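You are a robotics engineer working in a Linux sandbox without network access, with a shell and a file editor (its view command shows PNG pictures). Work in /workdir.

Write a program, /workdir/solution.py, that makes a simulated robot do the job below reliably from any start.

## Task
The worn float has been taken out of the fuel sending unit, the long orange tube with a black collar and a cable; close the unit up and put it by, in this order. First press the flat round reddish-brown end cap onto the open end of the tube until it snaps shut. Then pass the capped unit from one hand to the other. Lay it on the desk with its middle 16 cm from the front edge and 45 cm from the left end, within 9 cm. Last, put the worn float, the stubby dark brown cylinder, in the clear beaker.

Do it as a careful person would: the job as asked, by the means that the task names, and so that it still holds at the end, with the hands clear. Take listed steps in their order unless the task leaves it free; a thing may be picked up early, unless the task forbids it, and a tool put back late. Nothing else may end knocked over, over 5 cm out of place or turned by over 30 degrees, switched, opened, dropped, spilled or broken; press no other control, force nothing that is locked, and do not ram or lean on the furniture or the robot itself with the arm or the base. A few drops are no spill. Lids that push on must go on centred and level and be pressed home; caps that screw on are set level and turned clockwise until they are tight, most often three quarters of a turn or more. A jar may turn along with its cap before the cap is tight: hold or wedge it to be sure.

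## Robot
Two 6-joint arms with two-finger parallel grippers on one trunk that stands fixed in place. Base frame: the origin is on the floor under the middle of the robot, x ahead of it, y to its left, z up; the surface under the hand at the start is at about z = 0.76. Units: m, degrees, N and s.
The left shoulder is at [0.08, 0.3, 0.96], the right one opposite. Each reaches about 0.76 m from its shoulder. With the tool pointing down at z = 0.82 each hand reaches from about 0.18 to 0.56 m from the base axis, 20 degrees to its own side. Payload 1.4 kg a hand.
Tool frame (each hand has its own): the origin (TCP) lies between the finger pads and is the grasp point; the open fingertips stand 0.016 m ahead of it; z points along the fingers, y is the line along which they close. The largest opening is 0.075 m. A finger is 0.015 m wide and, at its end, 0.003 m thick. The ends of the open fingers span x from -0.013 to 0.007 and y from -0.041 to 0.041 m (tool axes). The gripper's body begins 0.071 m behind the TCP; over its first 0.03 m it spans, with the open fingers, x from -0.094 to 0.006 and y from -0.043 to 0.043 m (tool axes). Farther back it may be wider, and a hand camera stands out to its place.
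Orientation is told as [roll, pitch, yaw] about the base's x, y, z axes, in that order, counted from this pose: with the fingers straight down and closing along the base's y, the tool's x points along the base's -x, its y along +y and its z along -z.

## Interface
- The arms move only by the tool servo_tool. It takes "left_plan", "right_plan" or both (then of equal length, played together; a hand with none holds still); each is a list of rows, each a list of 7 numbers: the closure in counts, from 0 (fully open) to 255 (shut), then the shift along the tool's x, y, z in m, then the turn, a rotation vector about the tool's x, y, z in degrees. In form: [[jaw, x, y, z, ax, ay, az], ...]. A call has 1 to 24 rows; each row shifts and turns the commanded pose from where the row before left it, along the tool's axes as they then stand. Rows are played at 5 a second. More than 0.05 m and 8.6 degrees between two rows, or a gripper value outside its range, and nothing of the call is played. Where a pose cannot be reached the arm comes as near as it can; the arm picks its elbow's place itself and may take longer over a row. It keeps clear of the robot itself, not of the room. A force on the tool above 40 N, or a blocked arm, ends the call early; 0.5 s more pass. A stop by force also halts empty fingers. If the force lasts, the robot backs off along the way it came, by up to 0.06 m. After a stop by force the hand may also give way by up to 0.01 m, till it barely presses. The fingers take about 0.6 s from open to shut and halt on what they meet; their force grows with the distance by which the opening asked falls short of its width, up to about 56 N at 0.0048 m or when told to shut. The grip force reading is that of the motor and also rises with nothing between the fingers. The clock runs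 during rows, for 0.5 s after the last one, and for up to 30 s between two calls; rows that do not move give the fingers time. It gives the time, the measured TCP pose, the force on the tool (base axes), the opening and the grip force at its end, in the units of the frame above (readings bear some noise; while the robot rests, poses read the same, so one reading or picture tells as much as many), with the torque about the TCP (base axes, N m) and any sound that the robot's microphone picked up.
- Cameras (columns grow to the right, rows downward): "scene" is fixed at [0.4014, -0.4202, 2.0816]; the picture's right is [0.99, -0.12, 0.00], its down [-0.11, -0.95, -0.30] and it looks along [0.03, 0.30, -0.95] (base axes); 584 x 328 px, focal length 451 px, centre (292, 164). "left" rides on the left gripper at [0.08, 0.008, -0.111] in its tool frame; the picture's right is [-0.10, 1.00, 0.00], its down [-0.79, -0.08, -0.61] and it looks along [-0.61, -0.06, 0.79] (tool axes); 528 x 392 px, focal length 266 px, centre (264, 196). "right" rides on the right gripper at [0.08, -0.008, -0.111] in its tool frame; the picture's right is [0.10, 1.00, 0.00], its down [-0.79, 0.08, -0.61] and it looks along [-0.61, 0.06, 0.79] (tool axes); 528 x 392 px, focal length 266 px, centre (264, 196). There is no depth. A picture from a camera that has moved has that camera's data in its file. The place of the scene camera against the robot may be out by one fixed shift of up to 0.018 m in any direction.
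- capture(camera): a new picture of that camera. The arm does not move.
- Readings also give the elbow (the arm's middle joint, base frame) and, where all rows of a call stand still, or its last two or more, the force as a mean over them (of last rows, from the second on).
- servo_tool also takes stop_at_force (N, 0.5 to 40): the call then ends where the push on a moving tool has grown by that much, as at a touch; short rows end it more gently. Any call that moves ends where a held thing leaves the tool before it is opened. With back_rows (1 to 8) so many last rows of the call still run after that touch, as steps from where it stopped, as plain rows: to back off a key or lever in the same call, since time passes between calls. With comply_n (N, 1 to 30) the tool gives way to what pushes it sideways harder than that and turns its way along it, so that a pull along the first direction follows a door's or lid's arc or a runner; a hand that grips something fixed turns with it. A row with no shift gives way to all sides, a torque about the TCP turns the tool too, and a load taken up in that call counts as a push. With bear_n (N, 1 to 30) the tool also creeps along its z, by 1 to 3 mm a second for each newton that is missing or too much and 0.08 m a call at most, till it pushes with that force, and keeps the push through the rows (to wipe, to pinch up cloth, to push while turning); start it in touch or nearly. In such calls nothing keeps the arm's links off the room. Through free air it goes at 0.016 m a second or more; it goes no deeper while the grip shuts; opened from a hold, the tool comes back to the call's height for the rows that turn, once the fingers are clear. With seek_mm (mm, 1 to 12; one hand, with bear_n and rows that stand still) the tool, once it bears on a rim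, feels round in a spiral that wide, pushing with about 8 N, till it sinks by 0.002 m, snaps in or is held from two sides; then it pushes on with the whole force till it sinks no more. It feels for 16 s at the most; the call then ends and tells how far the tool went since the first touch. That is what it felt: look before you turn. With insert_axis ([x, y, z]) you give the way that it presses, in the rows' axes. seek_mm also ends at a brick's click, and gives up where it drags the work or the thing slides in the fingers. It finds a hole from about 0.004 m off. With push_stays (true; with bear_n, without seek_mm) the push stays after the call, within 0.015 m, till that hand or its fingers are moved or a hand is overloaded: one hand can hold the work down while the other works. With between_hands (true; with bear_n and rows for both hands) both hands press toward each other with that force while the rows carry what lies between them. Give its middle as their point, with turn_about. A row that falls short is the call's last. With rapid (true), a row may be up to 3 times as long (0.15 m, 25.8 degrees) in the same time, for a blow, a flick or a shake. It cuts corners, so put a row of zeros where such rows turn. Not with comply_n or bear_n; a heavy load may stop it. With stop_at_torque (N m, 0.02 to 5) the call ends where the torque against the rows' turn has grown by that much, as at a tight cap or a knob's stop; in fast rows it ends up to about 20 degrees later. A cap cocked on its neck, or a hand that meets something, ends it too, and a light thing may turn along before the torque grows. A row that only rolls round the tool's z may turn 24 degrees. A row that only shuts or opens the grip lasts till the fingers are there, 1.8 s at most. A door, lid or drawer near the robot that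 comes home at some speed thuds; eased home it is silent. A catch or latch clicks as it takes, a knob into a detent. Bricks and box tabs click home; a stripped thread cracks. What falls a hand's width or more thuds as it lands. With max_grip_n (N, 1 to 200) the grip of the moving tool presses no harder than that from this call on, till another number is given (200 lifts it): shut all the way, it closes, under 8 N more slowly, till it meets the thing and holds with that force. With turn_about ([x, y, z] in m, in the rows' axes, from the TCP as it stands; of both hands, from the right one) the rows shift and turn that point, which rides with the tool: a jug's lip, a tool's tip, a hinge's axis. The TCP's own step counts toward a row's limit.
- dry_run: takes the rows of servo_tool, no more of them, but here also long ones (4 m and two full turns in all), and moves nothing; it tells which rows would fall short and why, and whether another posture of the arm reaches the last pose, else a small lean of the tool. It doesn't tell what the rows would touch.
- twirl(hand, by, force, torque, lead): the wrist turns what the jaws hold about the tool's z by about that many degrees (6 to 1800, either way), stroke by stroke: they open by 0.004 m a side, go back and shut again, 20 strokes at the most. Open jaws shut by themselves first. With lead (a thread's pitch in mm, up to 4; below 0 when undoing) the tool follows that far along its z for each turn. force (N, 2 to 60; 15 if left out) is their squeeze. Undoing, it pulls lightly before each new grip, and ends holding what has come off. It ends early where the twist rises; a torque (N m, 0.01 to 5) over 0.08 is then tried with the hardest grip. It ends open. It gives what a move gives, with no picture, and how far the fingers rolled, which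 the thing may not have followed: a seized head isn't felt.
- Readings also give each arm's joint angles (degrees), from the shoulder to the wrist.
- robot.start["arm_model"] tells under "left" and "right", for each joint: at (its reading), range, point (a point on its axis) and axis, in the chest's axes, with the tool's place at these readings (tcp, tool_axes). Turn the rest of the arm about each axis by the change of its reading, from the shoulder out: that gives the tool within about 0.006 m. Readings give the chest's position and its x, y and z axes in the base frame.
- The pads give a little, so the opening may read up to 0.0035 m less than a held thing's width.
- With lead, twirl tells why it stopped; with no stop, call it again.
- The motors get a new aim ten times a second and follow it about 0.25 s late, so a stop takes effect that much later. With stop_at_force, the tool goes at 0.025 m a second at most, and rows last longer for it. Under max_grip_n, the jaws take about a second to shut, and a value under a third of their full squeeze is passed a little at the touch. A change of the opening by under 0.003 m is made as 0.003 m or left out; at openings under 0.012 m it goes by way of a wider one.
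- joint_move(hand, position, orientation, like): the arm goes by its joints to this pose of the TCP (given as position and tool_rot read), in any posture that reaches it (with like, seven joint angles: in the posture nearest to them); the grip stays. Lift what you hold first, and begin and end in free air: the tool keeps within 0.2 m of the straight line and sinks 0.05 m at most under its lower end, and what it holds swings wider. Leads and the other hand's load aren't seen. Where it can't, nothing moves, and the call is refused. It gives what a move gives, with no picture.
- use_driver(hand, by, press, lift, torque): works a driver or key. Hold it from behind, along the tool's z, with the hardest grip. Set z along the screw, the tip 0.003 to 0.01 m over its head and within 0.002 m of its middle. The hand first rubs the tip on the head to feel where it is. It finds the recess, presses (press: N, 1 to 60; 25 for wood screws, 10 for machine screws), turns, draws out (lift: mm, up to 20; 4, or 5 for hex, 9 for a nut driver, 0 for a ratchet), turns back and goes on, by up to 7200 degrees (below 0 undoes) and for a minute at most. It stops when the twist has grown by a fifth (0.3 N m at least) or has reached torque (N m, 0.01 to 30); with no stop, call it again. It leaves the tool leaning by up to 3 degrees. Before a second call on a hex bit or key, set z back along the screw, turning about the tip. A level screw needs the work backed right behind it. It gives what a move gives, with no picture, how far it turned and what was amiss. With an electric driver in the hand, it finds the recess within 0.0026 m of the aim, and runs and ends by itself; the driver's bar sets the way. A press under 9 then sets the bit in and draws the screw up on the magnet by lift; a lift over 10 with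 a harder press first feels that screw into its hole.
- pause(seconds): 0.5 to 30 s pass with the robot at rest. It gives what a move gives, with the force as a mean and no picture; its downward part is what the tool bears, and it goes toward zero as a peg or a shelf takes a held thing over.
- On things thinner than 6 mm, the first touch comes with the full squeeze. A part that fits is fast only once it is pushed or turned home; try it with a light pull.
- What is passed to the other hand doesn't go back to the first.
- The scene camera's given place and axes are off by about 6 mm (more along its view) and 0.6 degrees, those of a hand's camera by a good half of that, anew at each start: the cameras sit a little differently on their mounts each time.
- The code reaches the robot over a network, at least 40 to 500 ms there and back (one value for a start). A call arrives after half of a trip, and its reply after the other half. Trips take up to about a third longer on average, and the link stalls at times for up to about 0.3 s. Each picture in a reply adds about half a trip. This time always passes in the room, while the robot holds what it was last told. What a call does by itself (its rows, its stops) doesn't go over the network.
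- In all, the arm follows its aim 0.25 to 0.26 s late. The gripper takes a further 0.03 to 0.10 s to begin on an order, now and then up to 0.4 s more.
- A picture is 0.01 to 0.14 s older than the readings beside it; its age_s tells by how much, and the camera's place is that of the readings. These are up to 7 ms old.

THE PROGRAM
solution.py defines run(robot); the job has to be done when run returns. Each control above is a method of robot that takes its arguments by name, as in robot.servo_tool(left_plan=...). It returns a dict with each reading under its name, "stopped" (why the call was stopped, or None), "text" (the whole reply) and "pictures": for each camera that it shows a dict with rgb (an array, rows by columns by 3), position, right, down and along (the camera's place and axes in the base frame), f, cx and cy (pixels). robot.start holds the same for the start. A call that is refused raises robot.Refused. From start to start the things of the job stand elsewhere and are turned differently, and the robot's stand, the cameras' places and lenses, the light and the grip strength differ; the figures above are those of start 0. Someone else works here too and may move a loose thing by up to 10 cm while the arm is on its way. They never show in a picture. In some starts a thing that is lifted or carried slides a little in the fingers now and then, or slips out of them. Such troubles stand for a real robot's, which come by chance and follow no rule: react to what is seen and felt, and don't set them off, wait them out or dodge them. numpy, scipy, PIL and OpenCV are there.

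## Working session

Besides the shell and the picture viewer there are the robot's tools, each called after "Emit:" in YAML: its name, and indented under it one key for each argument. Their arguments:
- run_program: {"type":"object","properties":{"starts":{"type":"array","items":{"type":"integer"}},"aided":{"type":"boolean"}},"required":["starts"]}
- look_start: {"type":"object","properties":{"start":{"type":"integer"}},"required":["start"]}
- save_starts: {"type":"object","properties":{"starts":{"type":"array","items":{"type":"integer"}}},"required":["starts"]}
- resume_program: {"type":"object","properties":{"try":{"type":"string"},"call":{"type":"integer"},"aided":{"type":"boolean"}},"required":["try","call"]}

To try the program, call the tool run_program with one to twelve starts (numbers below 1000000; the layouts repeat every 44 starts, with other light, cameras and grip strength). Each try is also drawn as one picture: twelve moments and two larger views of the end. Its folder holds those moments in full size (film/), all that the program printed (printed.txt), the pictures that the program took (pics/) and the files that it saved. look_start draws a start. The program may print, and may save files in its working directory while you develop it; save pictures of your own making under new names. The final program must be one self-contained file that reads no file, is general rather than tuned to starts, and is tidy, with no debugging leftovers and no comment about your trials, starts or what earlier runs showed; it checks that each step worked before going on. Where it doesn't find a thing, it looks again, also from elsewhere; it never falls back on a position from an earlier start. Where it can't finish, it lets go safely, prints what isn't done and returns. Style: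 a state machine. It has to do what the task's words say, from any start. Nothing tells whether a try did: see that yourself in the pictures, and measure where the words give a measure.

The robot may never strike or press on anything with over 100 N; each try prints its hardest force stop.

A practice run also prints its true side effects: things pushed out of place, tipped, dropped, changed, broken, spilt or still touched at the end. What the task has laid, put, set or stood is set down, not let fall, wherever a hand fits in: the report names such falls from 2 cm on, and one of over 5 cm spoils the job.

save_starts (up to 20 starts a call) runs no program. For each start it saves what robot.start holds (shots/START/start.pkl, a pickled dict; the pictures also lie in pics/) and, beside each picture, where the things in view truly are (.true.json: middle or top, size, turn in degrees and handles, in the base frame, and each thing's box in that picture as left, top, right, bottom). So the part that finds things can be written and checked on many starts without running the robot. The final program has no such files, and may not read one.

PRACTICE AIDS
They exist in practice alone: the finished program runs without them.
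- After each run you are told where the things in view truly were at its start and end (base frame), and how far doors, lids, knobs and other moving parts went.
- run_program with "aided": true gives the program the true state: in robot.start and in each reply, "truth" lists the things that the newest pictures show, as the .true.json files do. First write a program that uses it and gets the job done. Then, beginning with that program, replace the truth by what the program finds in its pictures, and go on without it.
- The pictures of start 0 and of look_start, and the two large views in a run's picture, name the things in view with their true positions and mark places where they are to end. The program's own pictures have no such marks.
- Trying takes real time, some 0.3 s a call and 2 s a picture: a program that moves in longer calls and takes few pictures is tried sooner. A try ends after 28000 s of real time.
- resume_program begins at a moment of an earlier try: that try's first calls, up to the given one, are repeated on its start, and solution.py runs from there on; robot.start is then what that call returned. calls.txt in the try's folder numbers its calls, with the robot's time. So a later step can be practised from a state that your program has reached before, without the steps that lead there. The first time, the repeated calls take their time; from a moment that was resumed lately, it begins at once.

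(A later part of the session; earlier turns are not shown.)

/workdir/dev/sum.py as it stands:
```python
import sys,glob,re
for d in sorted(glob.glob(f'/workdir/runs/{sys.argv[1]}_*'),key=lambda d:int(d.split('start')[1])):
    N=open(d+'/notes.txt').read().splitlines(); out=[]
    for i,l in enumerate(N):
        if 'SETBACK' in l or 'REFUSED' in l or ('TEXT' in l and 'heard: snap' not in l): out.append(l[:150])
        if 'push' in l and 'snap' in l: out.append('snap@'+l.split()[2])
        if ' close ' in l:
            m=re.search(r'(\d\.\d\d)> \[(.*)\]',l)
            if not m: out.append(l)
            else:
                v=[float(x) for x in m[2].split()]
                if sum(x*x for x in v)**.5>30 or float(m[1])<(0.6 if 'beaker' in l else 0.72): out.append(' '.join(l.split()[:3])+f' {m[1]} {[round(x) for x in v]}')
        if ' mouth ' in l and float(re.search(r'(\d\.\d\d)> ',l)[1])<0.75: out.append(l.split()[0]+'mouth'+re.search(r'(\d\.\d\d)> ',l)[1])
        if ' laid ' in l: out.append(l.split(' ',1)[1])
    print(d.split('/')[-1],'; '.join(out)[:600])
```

Emit:
run_program:
  starts: [207,208,209,210,211,212,213,214,215,216,217,218]

```text
start 207: the program ran to its end; ended at 222 s after 193 calls; force stops 0; side effects: none; picture: runs/047_start207/film.png
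truly, at the start (base frame, m): fuel sending unit middle [0.51, 0.195, 0.794], turned -164.0 degrees; desk front top [0.457, -0.309, 0.76], turned -94.0 degrees; old sender float middle [0.517, -0.143, 0.775], turned -119.0 degrees; lab beaker middle [0.549, -0.29, 0.807], turned 52.0 degrees; sender connector middle [0.41, 0.163, 0.767], turned 62.0 degrees; connector latch middle [0.392, 0.155, 0.767], turned to -0.0 degrees (shut 0.0, open 14.0); sender end cap middle [0.477, -0.06, 0.765], turned -94.0 degrees; sender cable middle [0.564, 0.107, 0.782]; fuse holder cap middle [0.701, -0.3, 0.821], turned -94.0 degrees; tester switch middle [0.704, -0.26, 0.814], turned to -10.0 degrees (shut -10.0, open 10.0); fuel gauge tester middle [0.733, -0.251, 0.795], turned -94.0 degrees; fuse dish middle [0.712, -0.394, 0.77], turned -94.0 degrees; test probe middle [0.641, -0.061, 0.768], turned 103.0 degrees; test probe middle [0.666, -0.072, 0.768], turned 99.0 degrees; tester battery middle [0.779, -0.209, 0.796], turned -94.0 degrees; red lead plug middle [0.756, -0.062, 0.797], turned -74.0 degrees
truly, at the end (base frame, m): fuel sending unit middle [0.513, 0.052, 0.795], turned -167.0 degrees; desk front top [0.457, -0.309, 0.76], turned -94.0 degrees; old sender float middle [0.556, -0.29, 0.779], turned -132.0 degrees; lab beaker middle [0.549, -0.29, 0.807], turned 53.0 degrees
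truly, parts that move: connector latch turns from 0 (shut) to 14 (open) degrees: -0 at the start, -0 to -0 on the way, -0 at the end; tester switch turns from -10 (shut) to 10 (open) degrees: -10 at the start, -10 to -10 on the way, -10 at the end; multimeter dial turns from 0 (shut) to 135 (open) degrees: 0 at the start, 0 to 0 on the way, 0 at the end; fuel gauge needle turns from 0 (shut) to 100 (open) degrees: -0 at the start, -0 to -0 on the way, -0 at the end
press_cap: the cap did not snap shut

start 208: the program ran to its end; ended at 174 s after 131 calls; force stops 0; side effects: none; picture: runs/047_start208/film.png
truly, at the start (base frame, m): fuel sending unit middle [0.419, 0.253, 0.794], turned -159.0 degrees; desk front top [0.409, -0.254, 0.76], turned -89.0 degrees; old sender float middle [0.352, -0.071, 0.775], turned 155.0 degrees; lab beaker middle [0.481, -0.167, 0.807], turned -49.0 degrees; sender connector middle [0.321, 0.212, 0.767], turned 67.0 degrees; connector latch middle [0.304, 0.203, 0.767], turned to -0.0 degrees (shut 0.0, open 14.0); sender cable middle [0.48, 0.171, 0.782]; fuse holder cap middle [0.651, -0.224, 0.821], turned -89.0 degrees; tester switch middle [0.651, -0.183, 0.814], turned to -10.0 degrees (shut -10.0, open 10.0); fuse dish middle [0.67, -0.317, 0.77], turned -89.0 degrees; smoked five amp fuse middle [0.67, -0.339, 0.767], turned -89.0 degrees; fuel gauge tester middle [0.679, -0.172, 0.795], turned -89.0 degrees; sender end cap middle [0.407, -0.004, 0.765], turned -89.0 degrees; test probe middle [0.571, 0.009, 0.768], turned 108.0 degrees; test probe middle [0.597, 0.001, 0.768], turned 104.0 degrees; black lead plug middle [0.667, 0.05, 0.797], turned -69.0 degrees
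truly, at the end (base frame, m): fuel sending unit middle [0.447, 0.085, 0.795], turned 125.0 degrees; desk front top [0.409, -0.254, 0.76], turned -89.0 degrees; old sender float middle [0.474, -0.181, 0.779], turned 132.0 degrees; lab beaker middle [0.481, -0.168, 0.807], turned -52.0 degrees
truly, parts that move: connector latch turns from 0 (shut) to 14 (open) degrees: -0 at the start, -0 to -0 on the way, -0 at the end; tester switch turns from -10 (shut) to 10 (open) degrees: -10 at the start, -10 to -10 on the way, -10 at the end; fuel gauge needle turns from 0 (shut) to 100 (open) degrees: -0 at the start, -0 to -0 on the way, -0 at the end; multimeter dial turns from 0 (shut) to 135 (open) degrees: 0 at the start, 0 to 0 on the way, 0 at the end; caliper slider slides from 0 (shut) to 150 (open) mm: 0 at the start, 0 to 0 on the way, 0 at the end

start 209: the program ran to its end; ended at 201 s after 140 calls; force stops 0; side effects: none; picture: runs/047_start209/film.png
truly, at the start (base frame, m): fuel sending unit middle [0.437, 0.212, 0.794], turned -164.0 degrees; desk front top [0.385, -0.292, 0.76], turned -94.0 degrees; old sender float middle [0.29, -0.078, 0.775], turned -63.0 degrees; lab beaker middle [0.422, -0.253, 0.807], turned -155.0 degrees; sender connector middle [0.336, 0.18, 0.767], turned 63.0 degrees; connector latch middle [0.319, 0.172, 0.767], turned to -0.0 degrees (shut 0.0, open 14.0); sender cable middle [0.491, 0.125, 0.782]; fuse holder cap middle [0.628, -0.283, 0.821], turned -94.0 degrees; tester switch middle [0.631, -0.242, 0.814], turned to -10.0 degrees (shut -10.0, open 10.0); one amp fuse middle [0.641, -0.352, 0.767], turned -99.0 degrees; five amp fuse middle [0.639, -0.376, 0.767], turned -89.0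 degrees; fuse dish middle [0.639, -0.377, 0.77], turned -94.0 degrees; one amp fuse middle [0.644, -0.364, 0.767], turned -94.0 degrees; fuel gauge tester middle [0.661, -0.233, 0.795], turned -94.0 degrees; fifteen amp fuse middle [0.643, -0.388, 0.767], turned -99.0 degrees; sender end cap middle [0.404, -0.043, 0.765], turned -94.0 degrees
truly, at the end (base frame, m): fuel sending unit middle [0.435, 0.057, 0.794], turned -170.0 degrees; old sender float middle [0.42, -0.262, 0.779], turned -118.0 degrees; lab beaker middle [0.421, -0.252, 0.807], turned -155.0 degrees
truly, parts that move: connector latch turns from 0 (shut) to 14 (open) degrees: -0 at the start, -0 to -0 on the way, -0 at the end; tester switch turns from -10 (shut) to 10 (open) degrees: -10 at the start, -10 to -10 on the way, -10 at the end; multimeter dial turns from 0 (shut) to 135 (open) degrees: 0 at the start, 0 to 0 on the way, 0 at the end; fuel gauge needle turns from 0 (shut) to 100 (open) degrees: -0 at the start, -0 to -0 on the way, -0 at the end; monitor power key slides from 0 (shut) to 1 (open) mm: -0 at the start, -0 to -0 on the way, -0 at the end; caliper slider slides from 0 (shut) to 150 (open) mm: 0 at the start, 0 to 0 on the way, 0 at the end; monitor screen turns from -4 (shut) to 14 (open) degrees: 0 at the start, 0 to 0 on the way, 0 at the end; keyboard tray slides from 0 (shut) to 280 (open) mm: 0 at the start, 0 to 0 on the way, 0 at the end

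start 210: the program ran to its end; ended at 184 s after 132 calls; force stops 0; side effects: none; picture: runs/047_start210/film.png
truly, at the start (base frame, m): fuel sending unit middle [0.466, 0.186, 0.794], turned -166.0 degrees; desk front top [0.396, -0.317, 0.76], turned -96.0 degrees; old sender float middle [0.369, -0.07, 0.775], turned -10.0 degrees; lab beaker middle [0.457, -0.308, 0.807], turned 30.0 degrees; sender connector middle [0.365, 0.157, 0.767], turned 60.0 degrees; connector latch middle [0.347, 0.15, 0.767], turned to -0.0 degrees (shut 0.0, open 14.0); fuse holder cap middle [0.64, -0.316, 0.821], turned -96.0 degrees; tester switch middle [0.645, -0.275, 0.814], turned to -10.0 degrees (shut -10.0, open 10.0); sender cable middle [0.518, 0.096, 0.782]; sender end cap middle [0.424, -0.068, 0.765], turned -96.0 degrees; fuel gauge tester middle [0.674, -0.267, 0.795], turned -96.0 degrees; one amp fuse middle [0.65, -0.385, 0.767], turned -101.0 degrees; one amp fuse middle [0.653, -0.397, 0.767], turned -96.0 degrees; fuse dish middle [0.648, -0.41, 0.77], turned -96.0 degrees; test probe middle [0.588, -0.075, 0.768], turned 101.0 degrees; test probe middle [0.613, -0.086, 0.768], turned 97.0 degrees
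truly, at the end (base frame, m): fuel sending unit middle [0.46, 0.028, 0.794], turned 159.0 degrees; desk front top [0.396, -0.317, 0.76], turned -96.0 degrees; old sender float middle [0.459, -0.308, 0.779], turned -52.0 degrees; lab beaker middle [0.457, -0.308, 0.807], turned 29.0 degrees
truly, parts that move: connector latch turns from 0 (shut) to 14 (open) degrees: -0 at the start, -0 to -0 on the way, -0 at the end; tester switch turns from -10 (shut) to 10 (open) degrees: -10 at the start, -10 to -10 on the way, -10 at the end; multimeter dial turns from 0 (shut) to 135 (open) degrees: 0 at the start, 0 to 0 on the way, 0 at the end; monitor power key slides from 0 (shut) to 1 (open) mm: -0 at the start, -0 to -0 on the way, -0 at the end; caliper slider slides from 0 (shut) to 150 (open) mm: 0 at the start, 0 to 0 on the way, 0 at the end; fuel gauge needle turns from 0 (shut) to 100 (open) degrees: -0 at the start, -0 to -0 on the way, -0 at the end

start 211: the program ran to its end; ended at 167 s after 125 calls; force stops 0; side effects: none; picture: runs/047_start211/film.png
truly, at the start (base frame, m): fuel sending unit middle [0.468, 0.192, 0.794], turned -160.0 degrees; desk front top [0.452, -0.315, 0.76], turned -90.0 degrees; old sender float middle [0.367, -0.138, 0.775], turned -137.0 degrees; lab beaker middle [0.42, -0.232, 0.807], turned 28.0 degrees; sender connector middle [0.37, 0.153, 0.767], turned 67.0 degrees; connector latch middle [0.353, 0.143, 0.767], turned to -0.0 degrees (shut 0.0, open 14.0); sender cable middle [0.529, 0.108, 0.782]; sender end cap middle [0.453, -0.065, 0.765], turned -90.0 degrees; fuse holder cap middle [0.694, -0.288, 0.821], turned -90.0 degrees; tester switch middle [0.694, -0.248, 0.814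], turned to -10.0 degrees (shut -10.0, open 10.0); fuel gauge tester middle [0.723, -0.236, 0.795], turned -90.0 degrees; fuse dish middle [0.712, -0.381, 0.77], turned -90.0 degrees; test probe middle [0.617, -0.054, 0.768], turned 108.0 degrees; test probe middle [0.643, -0.063, 0.768], turned 103.0 degrees; tester battery middle [0.766, -0.192, 0.796], turned -90.0 degrees; red lead plug middle [0.732, -0.046, 0.797], turned -70.0 degrees
truly, at the end (base frame, m): fuel sending unit middle [0.495, 0.067, 0.792], turned 97.0 degrees; desk front top [0.452, -0.315, 0.76], turned -90.0 degrees; old sender float middle [0.418, -0.245, 0.779], turned -175.0 degrees; lab beaker middle [0.42, -0.232, 0.807], turned 28.0 degrees
truly, parts that move: connector latch turns from 0 (shut) to 14 (open) degrees: -0 at the start, -0 to -0 on the way, -0 at the end; tester switch turns from -10 (shut) to 10 (open) degrees: -10 at the start, -10 to -10 on the way, -10 at the end; multimeter dial turns from 0 (shut) to 135 (open) degrees: 0 at the start, 0 to 0 on the way, 0 at the end; fuel gauge needle turns from 0 (shut) to 100 (open) degrees: -0 at the start, -0 to -0 on the way, -0 at the end; caliper slider slides from 0 (shut) to 150 (open) mm: 0 at the start, 0 to 0 on the way, 0 at the end; keyboard tray slides from 0 (shut) to 280 (open) mm: 0 at the start, 0 to 0 on the way, 0 at the end

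start 212: the program ran to its end; ended at 201 s after 140 calls; force stops 0; side effects: none; picture: runs/047_start212/film.png
truly, at the start (base frame, m): fuel sending unit middle [0.43, 0.219, 0.794], turned -156.0 degrees; desk front top [0.443, -0.288, 0.76], turned -87.0 degrees; old sender float middle [0.333, -0.167, 0.775], turned -75.0 degrees; lab beaker middle [0.558, -0.271, 0.807], turned -97.0 degrees; sender connector middle [0.334, 0.174, 0.767], turned 70.0 degrees; connector latch middle [0.318, 0.163, 0.767], turned to -0.0 degrees (shut 0.0, open 14.0); sender cable middle [0.495, 0.139, 0.782]; sender end cap middle [0.43, -0.039, 0.765], turned -87.0 degrees; fuse holder cap middle [0.683, -0.247, 0.821], turned -87.0 degrees; fuse dish middle [0.706, -0.339, 0.77], turned -87.0 degrees; fuel gauge tester middle [0.709, -0.194, 0.795], turned -87.0 degrees; test probe middle [0.593, -0.018, 0.768], turned 111.0 degrees; test probe middle [0.619, -0.025, 0.768], turned 107.0 degrees; tester battery middle [0.749, -0.147, 0.796], turned -87.0 degrees; black lead plug middle [0.687, 0.027, 0.797], turned -67.0 degrees; red lead plug middle [0.707, -0.003, 0.797], turned -67.0 degrees
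truly, at the end (base frame, m): fuel sending unit middle [0.468, 0.058, 0.795], turned 121.0 degrees; desk front top [0.443, -0.288, 0.76], turned -87.0 degrees; lab beaker middle [0.558, -0.272, 0.807], turned -96.0 degrees
truly, parts that move: connector latch turns from 0 (shut) to 14 (open) degrees: -0 at the start, -0 to -0 on the way, -0 at the end; multimeter dial turns from 0 (shut) to 135 (open) degrees: 0 at the start, 0 to 0 on the way, 0 at the end; tester switch turns from -10 (shut) to 10 (open) degrees: -10 at the start, -10 to -10 on the way, -10 at the end; fuel gauge needle turns from 0 (shut) to 100 (open) degrees: -0 at the start, -0 to -0 on the way, -0 at the end; caliper slider slides from 0 (shut) to 150 (open) mm: 0 at the start, 0 to 0 on the way, 0 at the end; keyboard tray slides from 0 (shut) to 280 (open) mm: 0 at the start, 0 to 0 on the way, 0 at the end

start 213: the program ran to its end; ended at 860 s after 481 calls; force stops 0; side effects: none; picture: runs/047_start213/film.png
truly, at the start (base frame, m): fuel sending unit middle [0.509, 0.133, 0.794], turned -165.0 degrees; desk front top [0.443, -0.37, 0.76], turned -96.0 degrees; old sender float middle [0.355, -0.227, 0.775], turned -10.0 degrees; lab beaker middle [0.523, -0.283, 0.807], turned -148.0 degrees; sender end cap middle [0.469, -0.121, 0.765], turned -96.0 degrees; sender connector middle [0.407, 0.104, 0.767], turned 61.0 degrees; connector latch middle [0.39, 0.096, 0.767], turned to -0.0 degrees (shut 0.0, open 14.0); fuse holder cap middle [0.687, -0.366, 0.821], turned -96.0 degrees; test probe middle [0.633, -0.126, 0.768], turned 102.0 degrees; sender cable middle [0.561, 0.045, 0.782]; fuel gauge tester middle [0.721, -0.317, 0.795],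 turned -96.0 degrees; test probe middle [0.658, -0.137, 0.768], turned 98.0 degrees; fuse dish middle [0.696, -0.461, 0.77], turned -96.0 degrees; tester battery middle [0.768, -0.277, 0.796], turned -96.0 degrees; red lead plug middle [0.748, -0.129, 0.797], turned -76.0 degrees; black lead plug middle [0.733, -0.096, 0.797], turned -76.0 degrees
truly, at the end (base frame, m): fuel sending unit middle [0.517, -0.026, 0.795], turned 114.0 degrees; desk front top [0.443, -0.37, 0.76], turned -96.0 degrees; old sender float middle [0.357, -0.233, 0.775], turned -11.0 degrees; lab beaker middle [0.523, -0.283, 0.807], turned -148.0 degrees
truly, parts that move: connector latch turns from 0 (shut) to 14 (open) degrees: -0 at the start, -0 to -0 on the way, -0 at the end; multimeter dial turns from 0 (shut) to 135 (open) degrees: 0 at the start, 0 to 0 on the way, 0 at the end; tester switch turns from -10 (shut) to 10 (open) degrees: -10 at the start, -10 to -10 on the way, -10 at the end; fuel gauge needle turns from 0 (shut) to 100 (open) degrees: -0 at the start, -0 to -0 on the way, -0 at the end; keyboard tray slides from 0 (shut) to 280 (open) mm: 0 at the start, 0 to 0 on the way, 0 at the end; monitor power key slides from 0 (shut) to 1 (open) mm: -0 at the start, -0 to -0 on the way, -0 at the end; caliper slider slides from 0 (shut) to 150 (open) mm: 0 at the start, 0 to 0 on the way, 0 at the end; soldering iron power key slides from 0 (shut) to 1 (open) mm: -0 at the start, -0 to -0 on the way, -0 at the end
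put_float: the beaker is nowhere within the right hand's reach
put_float: the beaker is nowhere within the left hand's reach
put_float: the beaker is nowhere within the left hand's reach
put_float: the beaker is nowhere within the right hand's reach
put_float: the beaker is nowhere within the right hand's reach
put_float: the beaker is nowhere within the left hand's reach
put_float: the beaker is nowhere within the left hand's reach
put_float: the beaker is nowhere within the right hand's reach
Not done: put the float in the beaker

start 214: the program ran to its end; ended at 242 s after 169 calls; force stops 0; side effects: none; picture: runs/047_start214/film.png
truly, at the start (base frame, m): fuel sending unit middle [0.49, 0.23, 0.794], turned -153.0 degrees; desk front top [0.532, -0.275, 0.76], turned -84.0 degrees; old sender float middle [0.525, -0.096, 0.775], turned 176.0 degrees; lab beaker middle [0.507, -0.2, 0.807], turned 17.0 degrees; sender connector middle [0.397, 0.18, 0.767], turned 73.0 degrees; connector latch middle [0.381, 0.169, 0.767], turned to -0.0 degrees (shut 0.0, open 14.0); sender cable middle [0.559, 0.154, 0.782]; sender end cap middle [0.504, -0.027, 0.765], turned -84.0 degrees; keyboard tray middle [0.607, -0.146, 0.648], slid to 0.0 (shut 0.0, open 0.28); fuse holder cap middle [0.769, -0.22, 0.821], turned -84.0 degrees; tester switch middle [0.765, -0.18, 0.814], turned to -10.0 degrees (shut -10.0, open 10.0); test probe middle [0.666, 0.003, 0.768], turned 114.0 degrees; fuse dish middle [0.798, -0.311, 0.77], turned -84.0 degrees; fuel gauge tester middle [0.792, -0.166, 0.795], turned -84.0 degrees; test probe middle [0.692, -0.003, 0.768], turned 110.0 degrees; black lead plug middle [0.757, 0.054, 0.797], turned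 -64.0 degrees
truly, at the end (base frame, m): fuel sending unit middle [0.535, 0.075, 0.795], turned 125.0 degrees; desk front top [0.532, -0.275, 0.76], turned -84.0 degrees; old sender float middle [0.499, -0.192, 0.779], turned -166.0 degrees; lab beaker middle [0.507, -0.201, 0.807], turned 15.0 degrees
truly, parts that move: connector latch turns from 0 (shut) to 14 (open) degrees: -0 at the start, -0 to -0 on the way, -0 at the end; keyboard tray slides from 0 (shut) to 280 (open) mm: 0 at the start, 0 to 0 on the way, 0 at the end; tester switch turns from -10 (shut) to 10 (open) degrees: -10 at the start, -10 to -10 on the way, -10 at the end; multimeter dial turns from 0 (shut) to 135 (open) degrees: 0 at the start, 0 to 0 on the way, 0 at the end
take_cap: the right hand does not hold what it should
recover: a move was stopped (stopped in row 1 (right hand): the held thing left the tool; the commanded pose is now the measured one)

start 215: the program ran to its end; ended at 255 s after 153 calls; force stops 0; side effects: none; picture: runs/047_start215/film.png
truly, at the start (base frame, m): fuel sending unit middle [0.48, 0.184, 0.794], turned -166.0 degrees; desk front top [0.408, -0.318, 0.76], turned -97.0 degrees; old sender float middle [0.315, -0.107, 0.775], turned -4.0 degrees; lab beaker middle [0.431, -0.145, 0.807], turned 176.0 degrees; sender connector middle [0.378, 0.156, 0.767], turned 60.0 degrees; connector latch middle [0.36, 0.148, 0.767], turned to -0.0 degrees (shut 0.0, open 14.0); fuse holder cap middle [0.652, -0.318, 0.821], turned -97.0 degrees; sender end cap middle [0.437, -0.07, 0.765], turned -97.0 degrees; sender cable middle [0.531, 0.095, 0.782]; tester switch middle [0.656, -0.278, 0.814], turned to -10.0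 degrees (shut -10.0, open 10.0); fuel gauge tester middle [0.686, -0.27, 0.795], turned -97.0 degrees; one amp fuse middle [0.662, -0.387, 0.767], turned -102.0 degrees; fuse dish middle [0.659, -0.412, 0.77], turned -97.0 degrees; test probe middle [0.601, -0.077, 0.768], turned 101.0 degrees; test probe middle [0.625, -0.088, 0.768], turned 97.0 degrees; tester battery middle [0.733, -0.23, 0.796], turned -97.0 degrees
truly, at the end (base frame, m): fuel sending unit middle [0.488, 0.028, 0.795], turned 107.0 degrees; desk front top [0.408, -0.318, 0.76], turned -97.0 degrees; old sender float middle [0.419, -0.148, 0.779], turned -15.0 degrees; lab beaker middle [0.43, -0.144, 0.807], turned 179.0 degrees
truly, parts that move: connector latch turns from 0 (shut) to 14 (open) degrees: -0 at the start, -0 to -0 on the way, -0 at the end; tester switch turns from -10 (shut) to 10 (open) degrees: -10 at the start, -10 to -10 on the way, -10 at the end; multimeter dial turns from 0 (shut) to 135 (open) degrees: 0 at the start, 0 to 0 on the way, 0 at the end; caliper slider slides from 0 (shut) to 150 (open) mm: 0 at the start, 0 to 0 on the way, 0 at the end; keyboard tray slides from 0 (shut) to 280 (open) mm: 0 at the start, 0 to 0 on the way, 0 at the end

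start 216: the program ran to its end; ended at 188 s after 130 calls; force stops 0; side effects: none; picture: runs/047_start216/film.png
truly, at the start (base frame, m): fuel sending unit middle [0.489, 0.231, 0.794], turned -153.0 degrees; desk front top [0.531, -0.275, 0.76], turned -84.0 degrees; old sender float middle [0.458, -0.188, 0.775], turned 4.0 degrees; lab beaker middle [0.55, -0.214, 0.807], turned -18.0 degrees; sender connector middle [0.396, 0.18, 0.767], turned 73.0 degrees; connector latch middle [0.38, 0.169, 0.767], turned to -0.0 degrees (shut 0.0, open 14.0); sender cable middle [0.559, 0.155, 0.782]; sender end cap middle [0.504, -0.026, 0.765], turned -84.0 degrees; keyboard tray middle [0.607, -0.146, 0.648], slid to 0.0 (shut 0.0, open 0.28); fuse holder cap middle [0.769, -0.22, 0.821], turned -84.0 degrees; tester switch middle [0.764, -0.18, 0.814], turned to -10.0 degrees (shut -10.0, open 10.0); test probe middle [0.665, 0.003, 0.768], turned 114.0 degrees; fuse dish middle [0.797, -0.311, 0.77], turned -84.0 degrees; fuel gauge tester middle [0.791, -0.165, 0.795], turned -84.0 degrees; test probe middle [0.692, -0.002, 0.768], turned 110.0 degrees; black lead plug middle [0.757, 0.054, 0.797], turned -64.0 degrees
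truly, at the end (base frame, m): fuel sending unit middle [0.514, 0.086, 0.794], turned -155.0 degrees; desk front top [0.531, -0.275, 0.76], turned -84.0 degrees; old sender float middle [0.545, -0.218, 0.779], turned 12.0 degrees; lab beaker middle [0.55, -0.215, 0.807], turned -19.0 degrees
truly, parts that move: connector latch turns from 0 (shut) to 14 (open) degrees: -0 at the start, -0 to -0 on the way, -0 at the end; keyboard tray slides from 0 (shut) to 280 (open) mm: 0 at the start, 0 to 0 on the way, 0 at the end; tester switch turns from -10 (shut) to 10 (open) degrees: -10 at the start, -10 to -10 on the way, -10 at the end; multimeter dial turns from 0 (shut) to 135 (open) degrees: 0 at the start, 0 to 0 on the way, 0 at the end

start 217: the program ran to its end; ended at 184 s after 135 calls; force stops 0; side effects: none; picture: runs/047_start217/film.png
truly, at the start (base frame, m): fuel sending unit middle [0.512, 0.218, 0.794], turned -163.0 degrees; desk front top [0.464, -0.287, 0.76], turned -94.0 degrees; old sender float middle [0.387, -0.075, 0.775], turned 170.0 degrees; lab beaker middle [0.445, -0.268, 0.807], turned 60.0 degrees; sender connector middle [0.412, 0.184, 0.767], turned 63.0 degrees; connector latch middle [0.394, 0.176, 0.767], turned to -0.0 degrees (shut 0.0, open 14.0); sender cable middle [0.567, 0.131, 0.782]; sender end cap middle [0.481, -0.038, 0.765], turned -94.0 degrees; fuse holder cap middle [0.707, -0.276, 0.821], turned -94.0 degrees; tester switch middle [0.71, -0.235, 0.814], turned to -10.0 degrees (shut -10.0, open 10.0); fuse dish middle [0.719, -0.37, 0.77], turned -94.0 degrees; fuel gauge tester middle [0.739, -0.226, 0.795], turned -94.0 degrees; test probe middle [0.645, -0.037, 0.768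], turned 104.0 degrees; test probe middle [0.67, -0.047, 0.768], turned 100.0 degrees; tester battery middle [0.785, -0.184, 0.796], turned -94.0 degrees
truly, at the end (base frame, m): fuel sending unit middle [0.508, 0.043, 0.794], turned 101.0 degrees; desk front top [0.464, -0.287, 0.76], turned -94.0 degrees; old sender float middle [0.441, -0.266, 0.779], turned 125.0 degrees; lab beaker middle [0.445, -0.268, 0.807], turned 60.0 degrees
truly, parts that move: connector latch turns from 0 (shut) to 14 (open) degrees: -0 at the start, -0 to -0 on the way, -0 at the end; tester switch turns from -10 (shut) to 10 (open) degrees: -10 at the start, -10 to -10 on the way, -10 at the end; multimeter dial turns from 0 (shut) to 135 (open) degrees: 0 at the start, 0 to 0 on the way, 0 at the end; fuel gauge needle turns from 0 (shut) to 100 (open) degrees: -0 at the start, -0 to -0 on the way, -0 at the end; keyboard tray slides from 0 (shut) to 280 (open) mm: 0 at the start, 0 to 0 on the way, 0 at the end

start 218: the program ran to its end; ended at 249 s after 148 calls; force stops 0; side effects: none; picture: runs/047_start218/film.png
truly, at the start (base frame, m): fuel sending unit middle [0.44, 0.229, 0.794], turned -162.0 degrees; desk front top [0.406, -0.276, 0.76], turned -92.0 degrees; old sender float middle [0.32, -0.086, 0.775], turned -85.0 degrees; lab beaker middle [0.314, -0.2, 0.807], turned 77.0 degrees; sender connector middle [0.341, 0.194, 0.767], turned 64.0 degrees; connector latch middle [0.324, 0.185, 0.767], turned to -0.0 degrees (shut 0.0, open 14.0); sender cable middle [0.498, 0.144, 0.782]; fuse holder cap middle [0.648, -0.259, 0.821], turned -92.0 degrees; fuse dish middle [0.663, -0.352, 0.77], turned -92.0 degrees; sender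 end cap middle [0.416, -0.027, 0.765], turned -92.0 degrees; fuel gauge tester middle [0.679, -0.208, 0.795], turned -92.0 degrees; test probe middle [0.58, -0.022, 0.768], turned 105.0 degrees; tester battery middle [0.723, -0.165, 0.796], turned -92.0 degrees; test probe middle [0.605, -0.031, 0.768], turned 101.0 degrees; black lead plug middle [0.678, 0.014, 0.797], turned -72.0 degrees; soldering iron middle [0.767, -0.522, 0.8], turned -2.0 degrees
truly, at the end (base frame, m): fuel sending unit middle [0.465, 0.064, 0.794], turned 91.0 degrees; desk front top [0.406, -0.276, 0.76], turned -92.0 degrees; old sender float middle [0.313, -0.195, 0.779], turned -98.0 degrees; lab beaker middle [0.314, -0.199, 0.807], turned 77.0 degrees
truly, parts that move: connector latch turns from 0 (shut) to 14 (open) degrees: -0 at the start, -0 to -0 on the way, -0 at the end; multimeter dial turns from 0 (shut) to 135 (open) degrees: 0 at the start, 0 to 0 on the way, 0 at the end; tester switch turns from -10 (shut) to 10 (open) degrees: -10 at the start, -10 to -10 on the way, -10 at the end; fuel gauge needle turns from 0 (shut) to 100 (open) degrees: -0 at the start, -0 to -0 on the way, -0 at the end; caliper slider slides from 0 (shut) to 150 (open) mm: 0 at the start, 0 to 0 on the way, 0 at the end; keyboard tray slides from 0 (shut) to 280 (open) mm: 0 at the start, 0 to 0 on the way, 0 at the end
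```

```bash
cd /workdir && ls && wc -l src/*.py solution.py && python3 dev/sum.py 047
```

```text
build.sh
dev
pics
runs
shots
solution.py
src
start0
v
   131 src/a_geometry.py
   260 src/b_robot.py
   235 src/c_vision.py
   271 src/d_finders.py
   601 src/e_job.py
    20 src/x_collect.py
    21 src/x_slip.py
    19 src/x_test.py
    12 src/x_window.py
    37 src/y_debug.py
  1535 solution.py
  3142 total
047_start207 [81] SETBACK the cap did not snap shut; snap@15; laid [-0.1 16.1 35.7]; laid [-0.1 16. 35.5]
047_start208 snap@18; laid [ 11. -11. 32.1]; laid [ 11.1 -11. 31.9]
047_start209 snap@18; laid [-10. 3.5 36.6]; [103] close float None None; [107] close float None None; laid [-10. 3.4 36.6]
047_start210 snap@18; laid [-5.9 2.3 31.4]; laid [-6.6 2.5 32.1]
047_start211 snap@15; laid [13.9 24.7 28.3]; laid [13.9 24.7 28.3]
047_start212 snap@18; laid [11.4 -2.6 32. ]; laid [11.4 -2.6 32. ]
047_start213 snap@21; laid [ 8.9 -1.9 32.6]; [122] close beaker None None; [126] close beaker None None; [128] close beaker None None; [132] close beaker None None; [134] close beaker None None; [138] close beaker None None; [140] close beaker None None; [144] close beaker None None; [146] close beaker None None; [150] close beaker None None; [152] close beaker None None; [156] close beaker None None; [156] SETBACK the beaker is nowhere within the right hand's reach; [195] close beaker None None; [197] close beaker None None; [201] close beaker None None; [205] SETBACK the beaker is nowhere within the left
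047_start214 [22] SETBACK the right hand does not hold what it should; [23] TEXT ['stopped in row 1 (right hand): the held thing left the tool; the commanded pose is now the measured one']; [24] SETBACK a move was stopped (stopped in row 1 (right hand): the held thing left the tool; the commanded pose is now the measured one); snap@15; laid [ 8.7 0.9 32.5]; laid [ 8.2 0.8 33.6]
047_start215 [10] close cap None None; [16] close cap None None; snap@18; laid [12.8 2.1 32.7]; laid [12.8 2.1 32.7]
047_start216 snap@18; laid [-3.5 6.5 31.8]; laid [-3.5 6.5 31.9]
047_start217 [10] close cap 0.86 [22, 25, 9]; snap@18; laid [ -7.2 -17.3 31.7]; [104] close float 0.86 [25, 30, 2]; laid [-10.2 -20.3 31. ]
047_start218 [10] close cap 0.90 [1, 38, 12]; snap@18; laid [12.6 -8.7 32.6]; [114] close float 0.96 [-3, 40, 5]; laid [12.7 -8.7 32.1]
```

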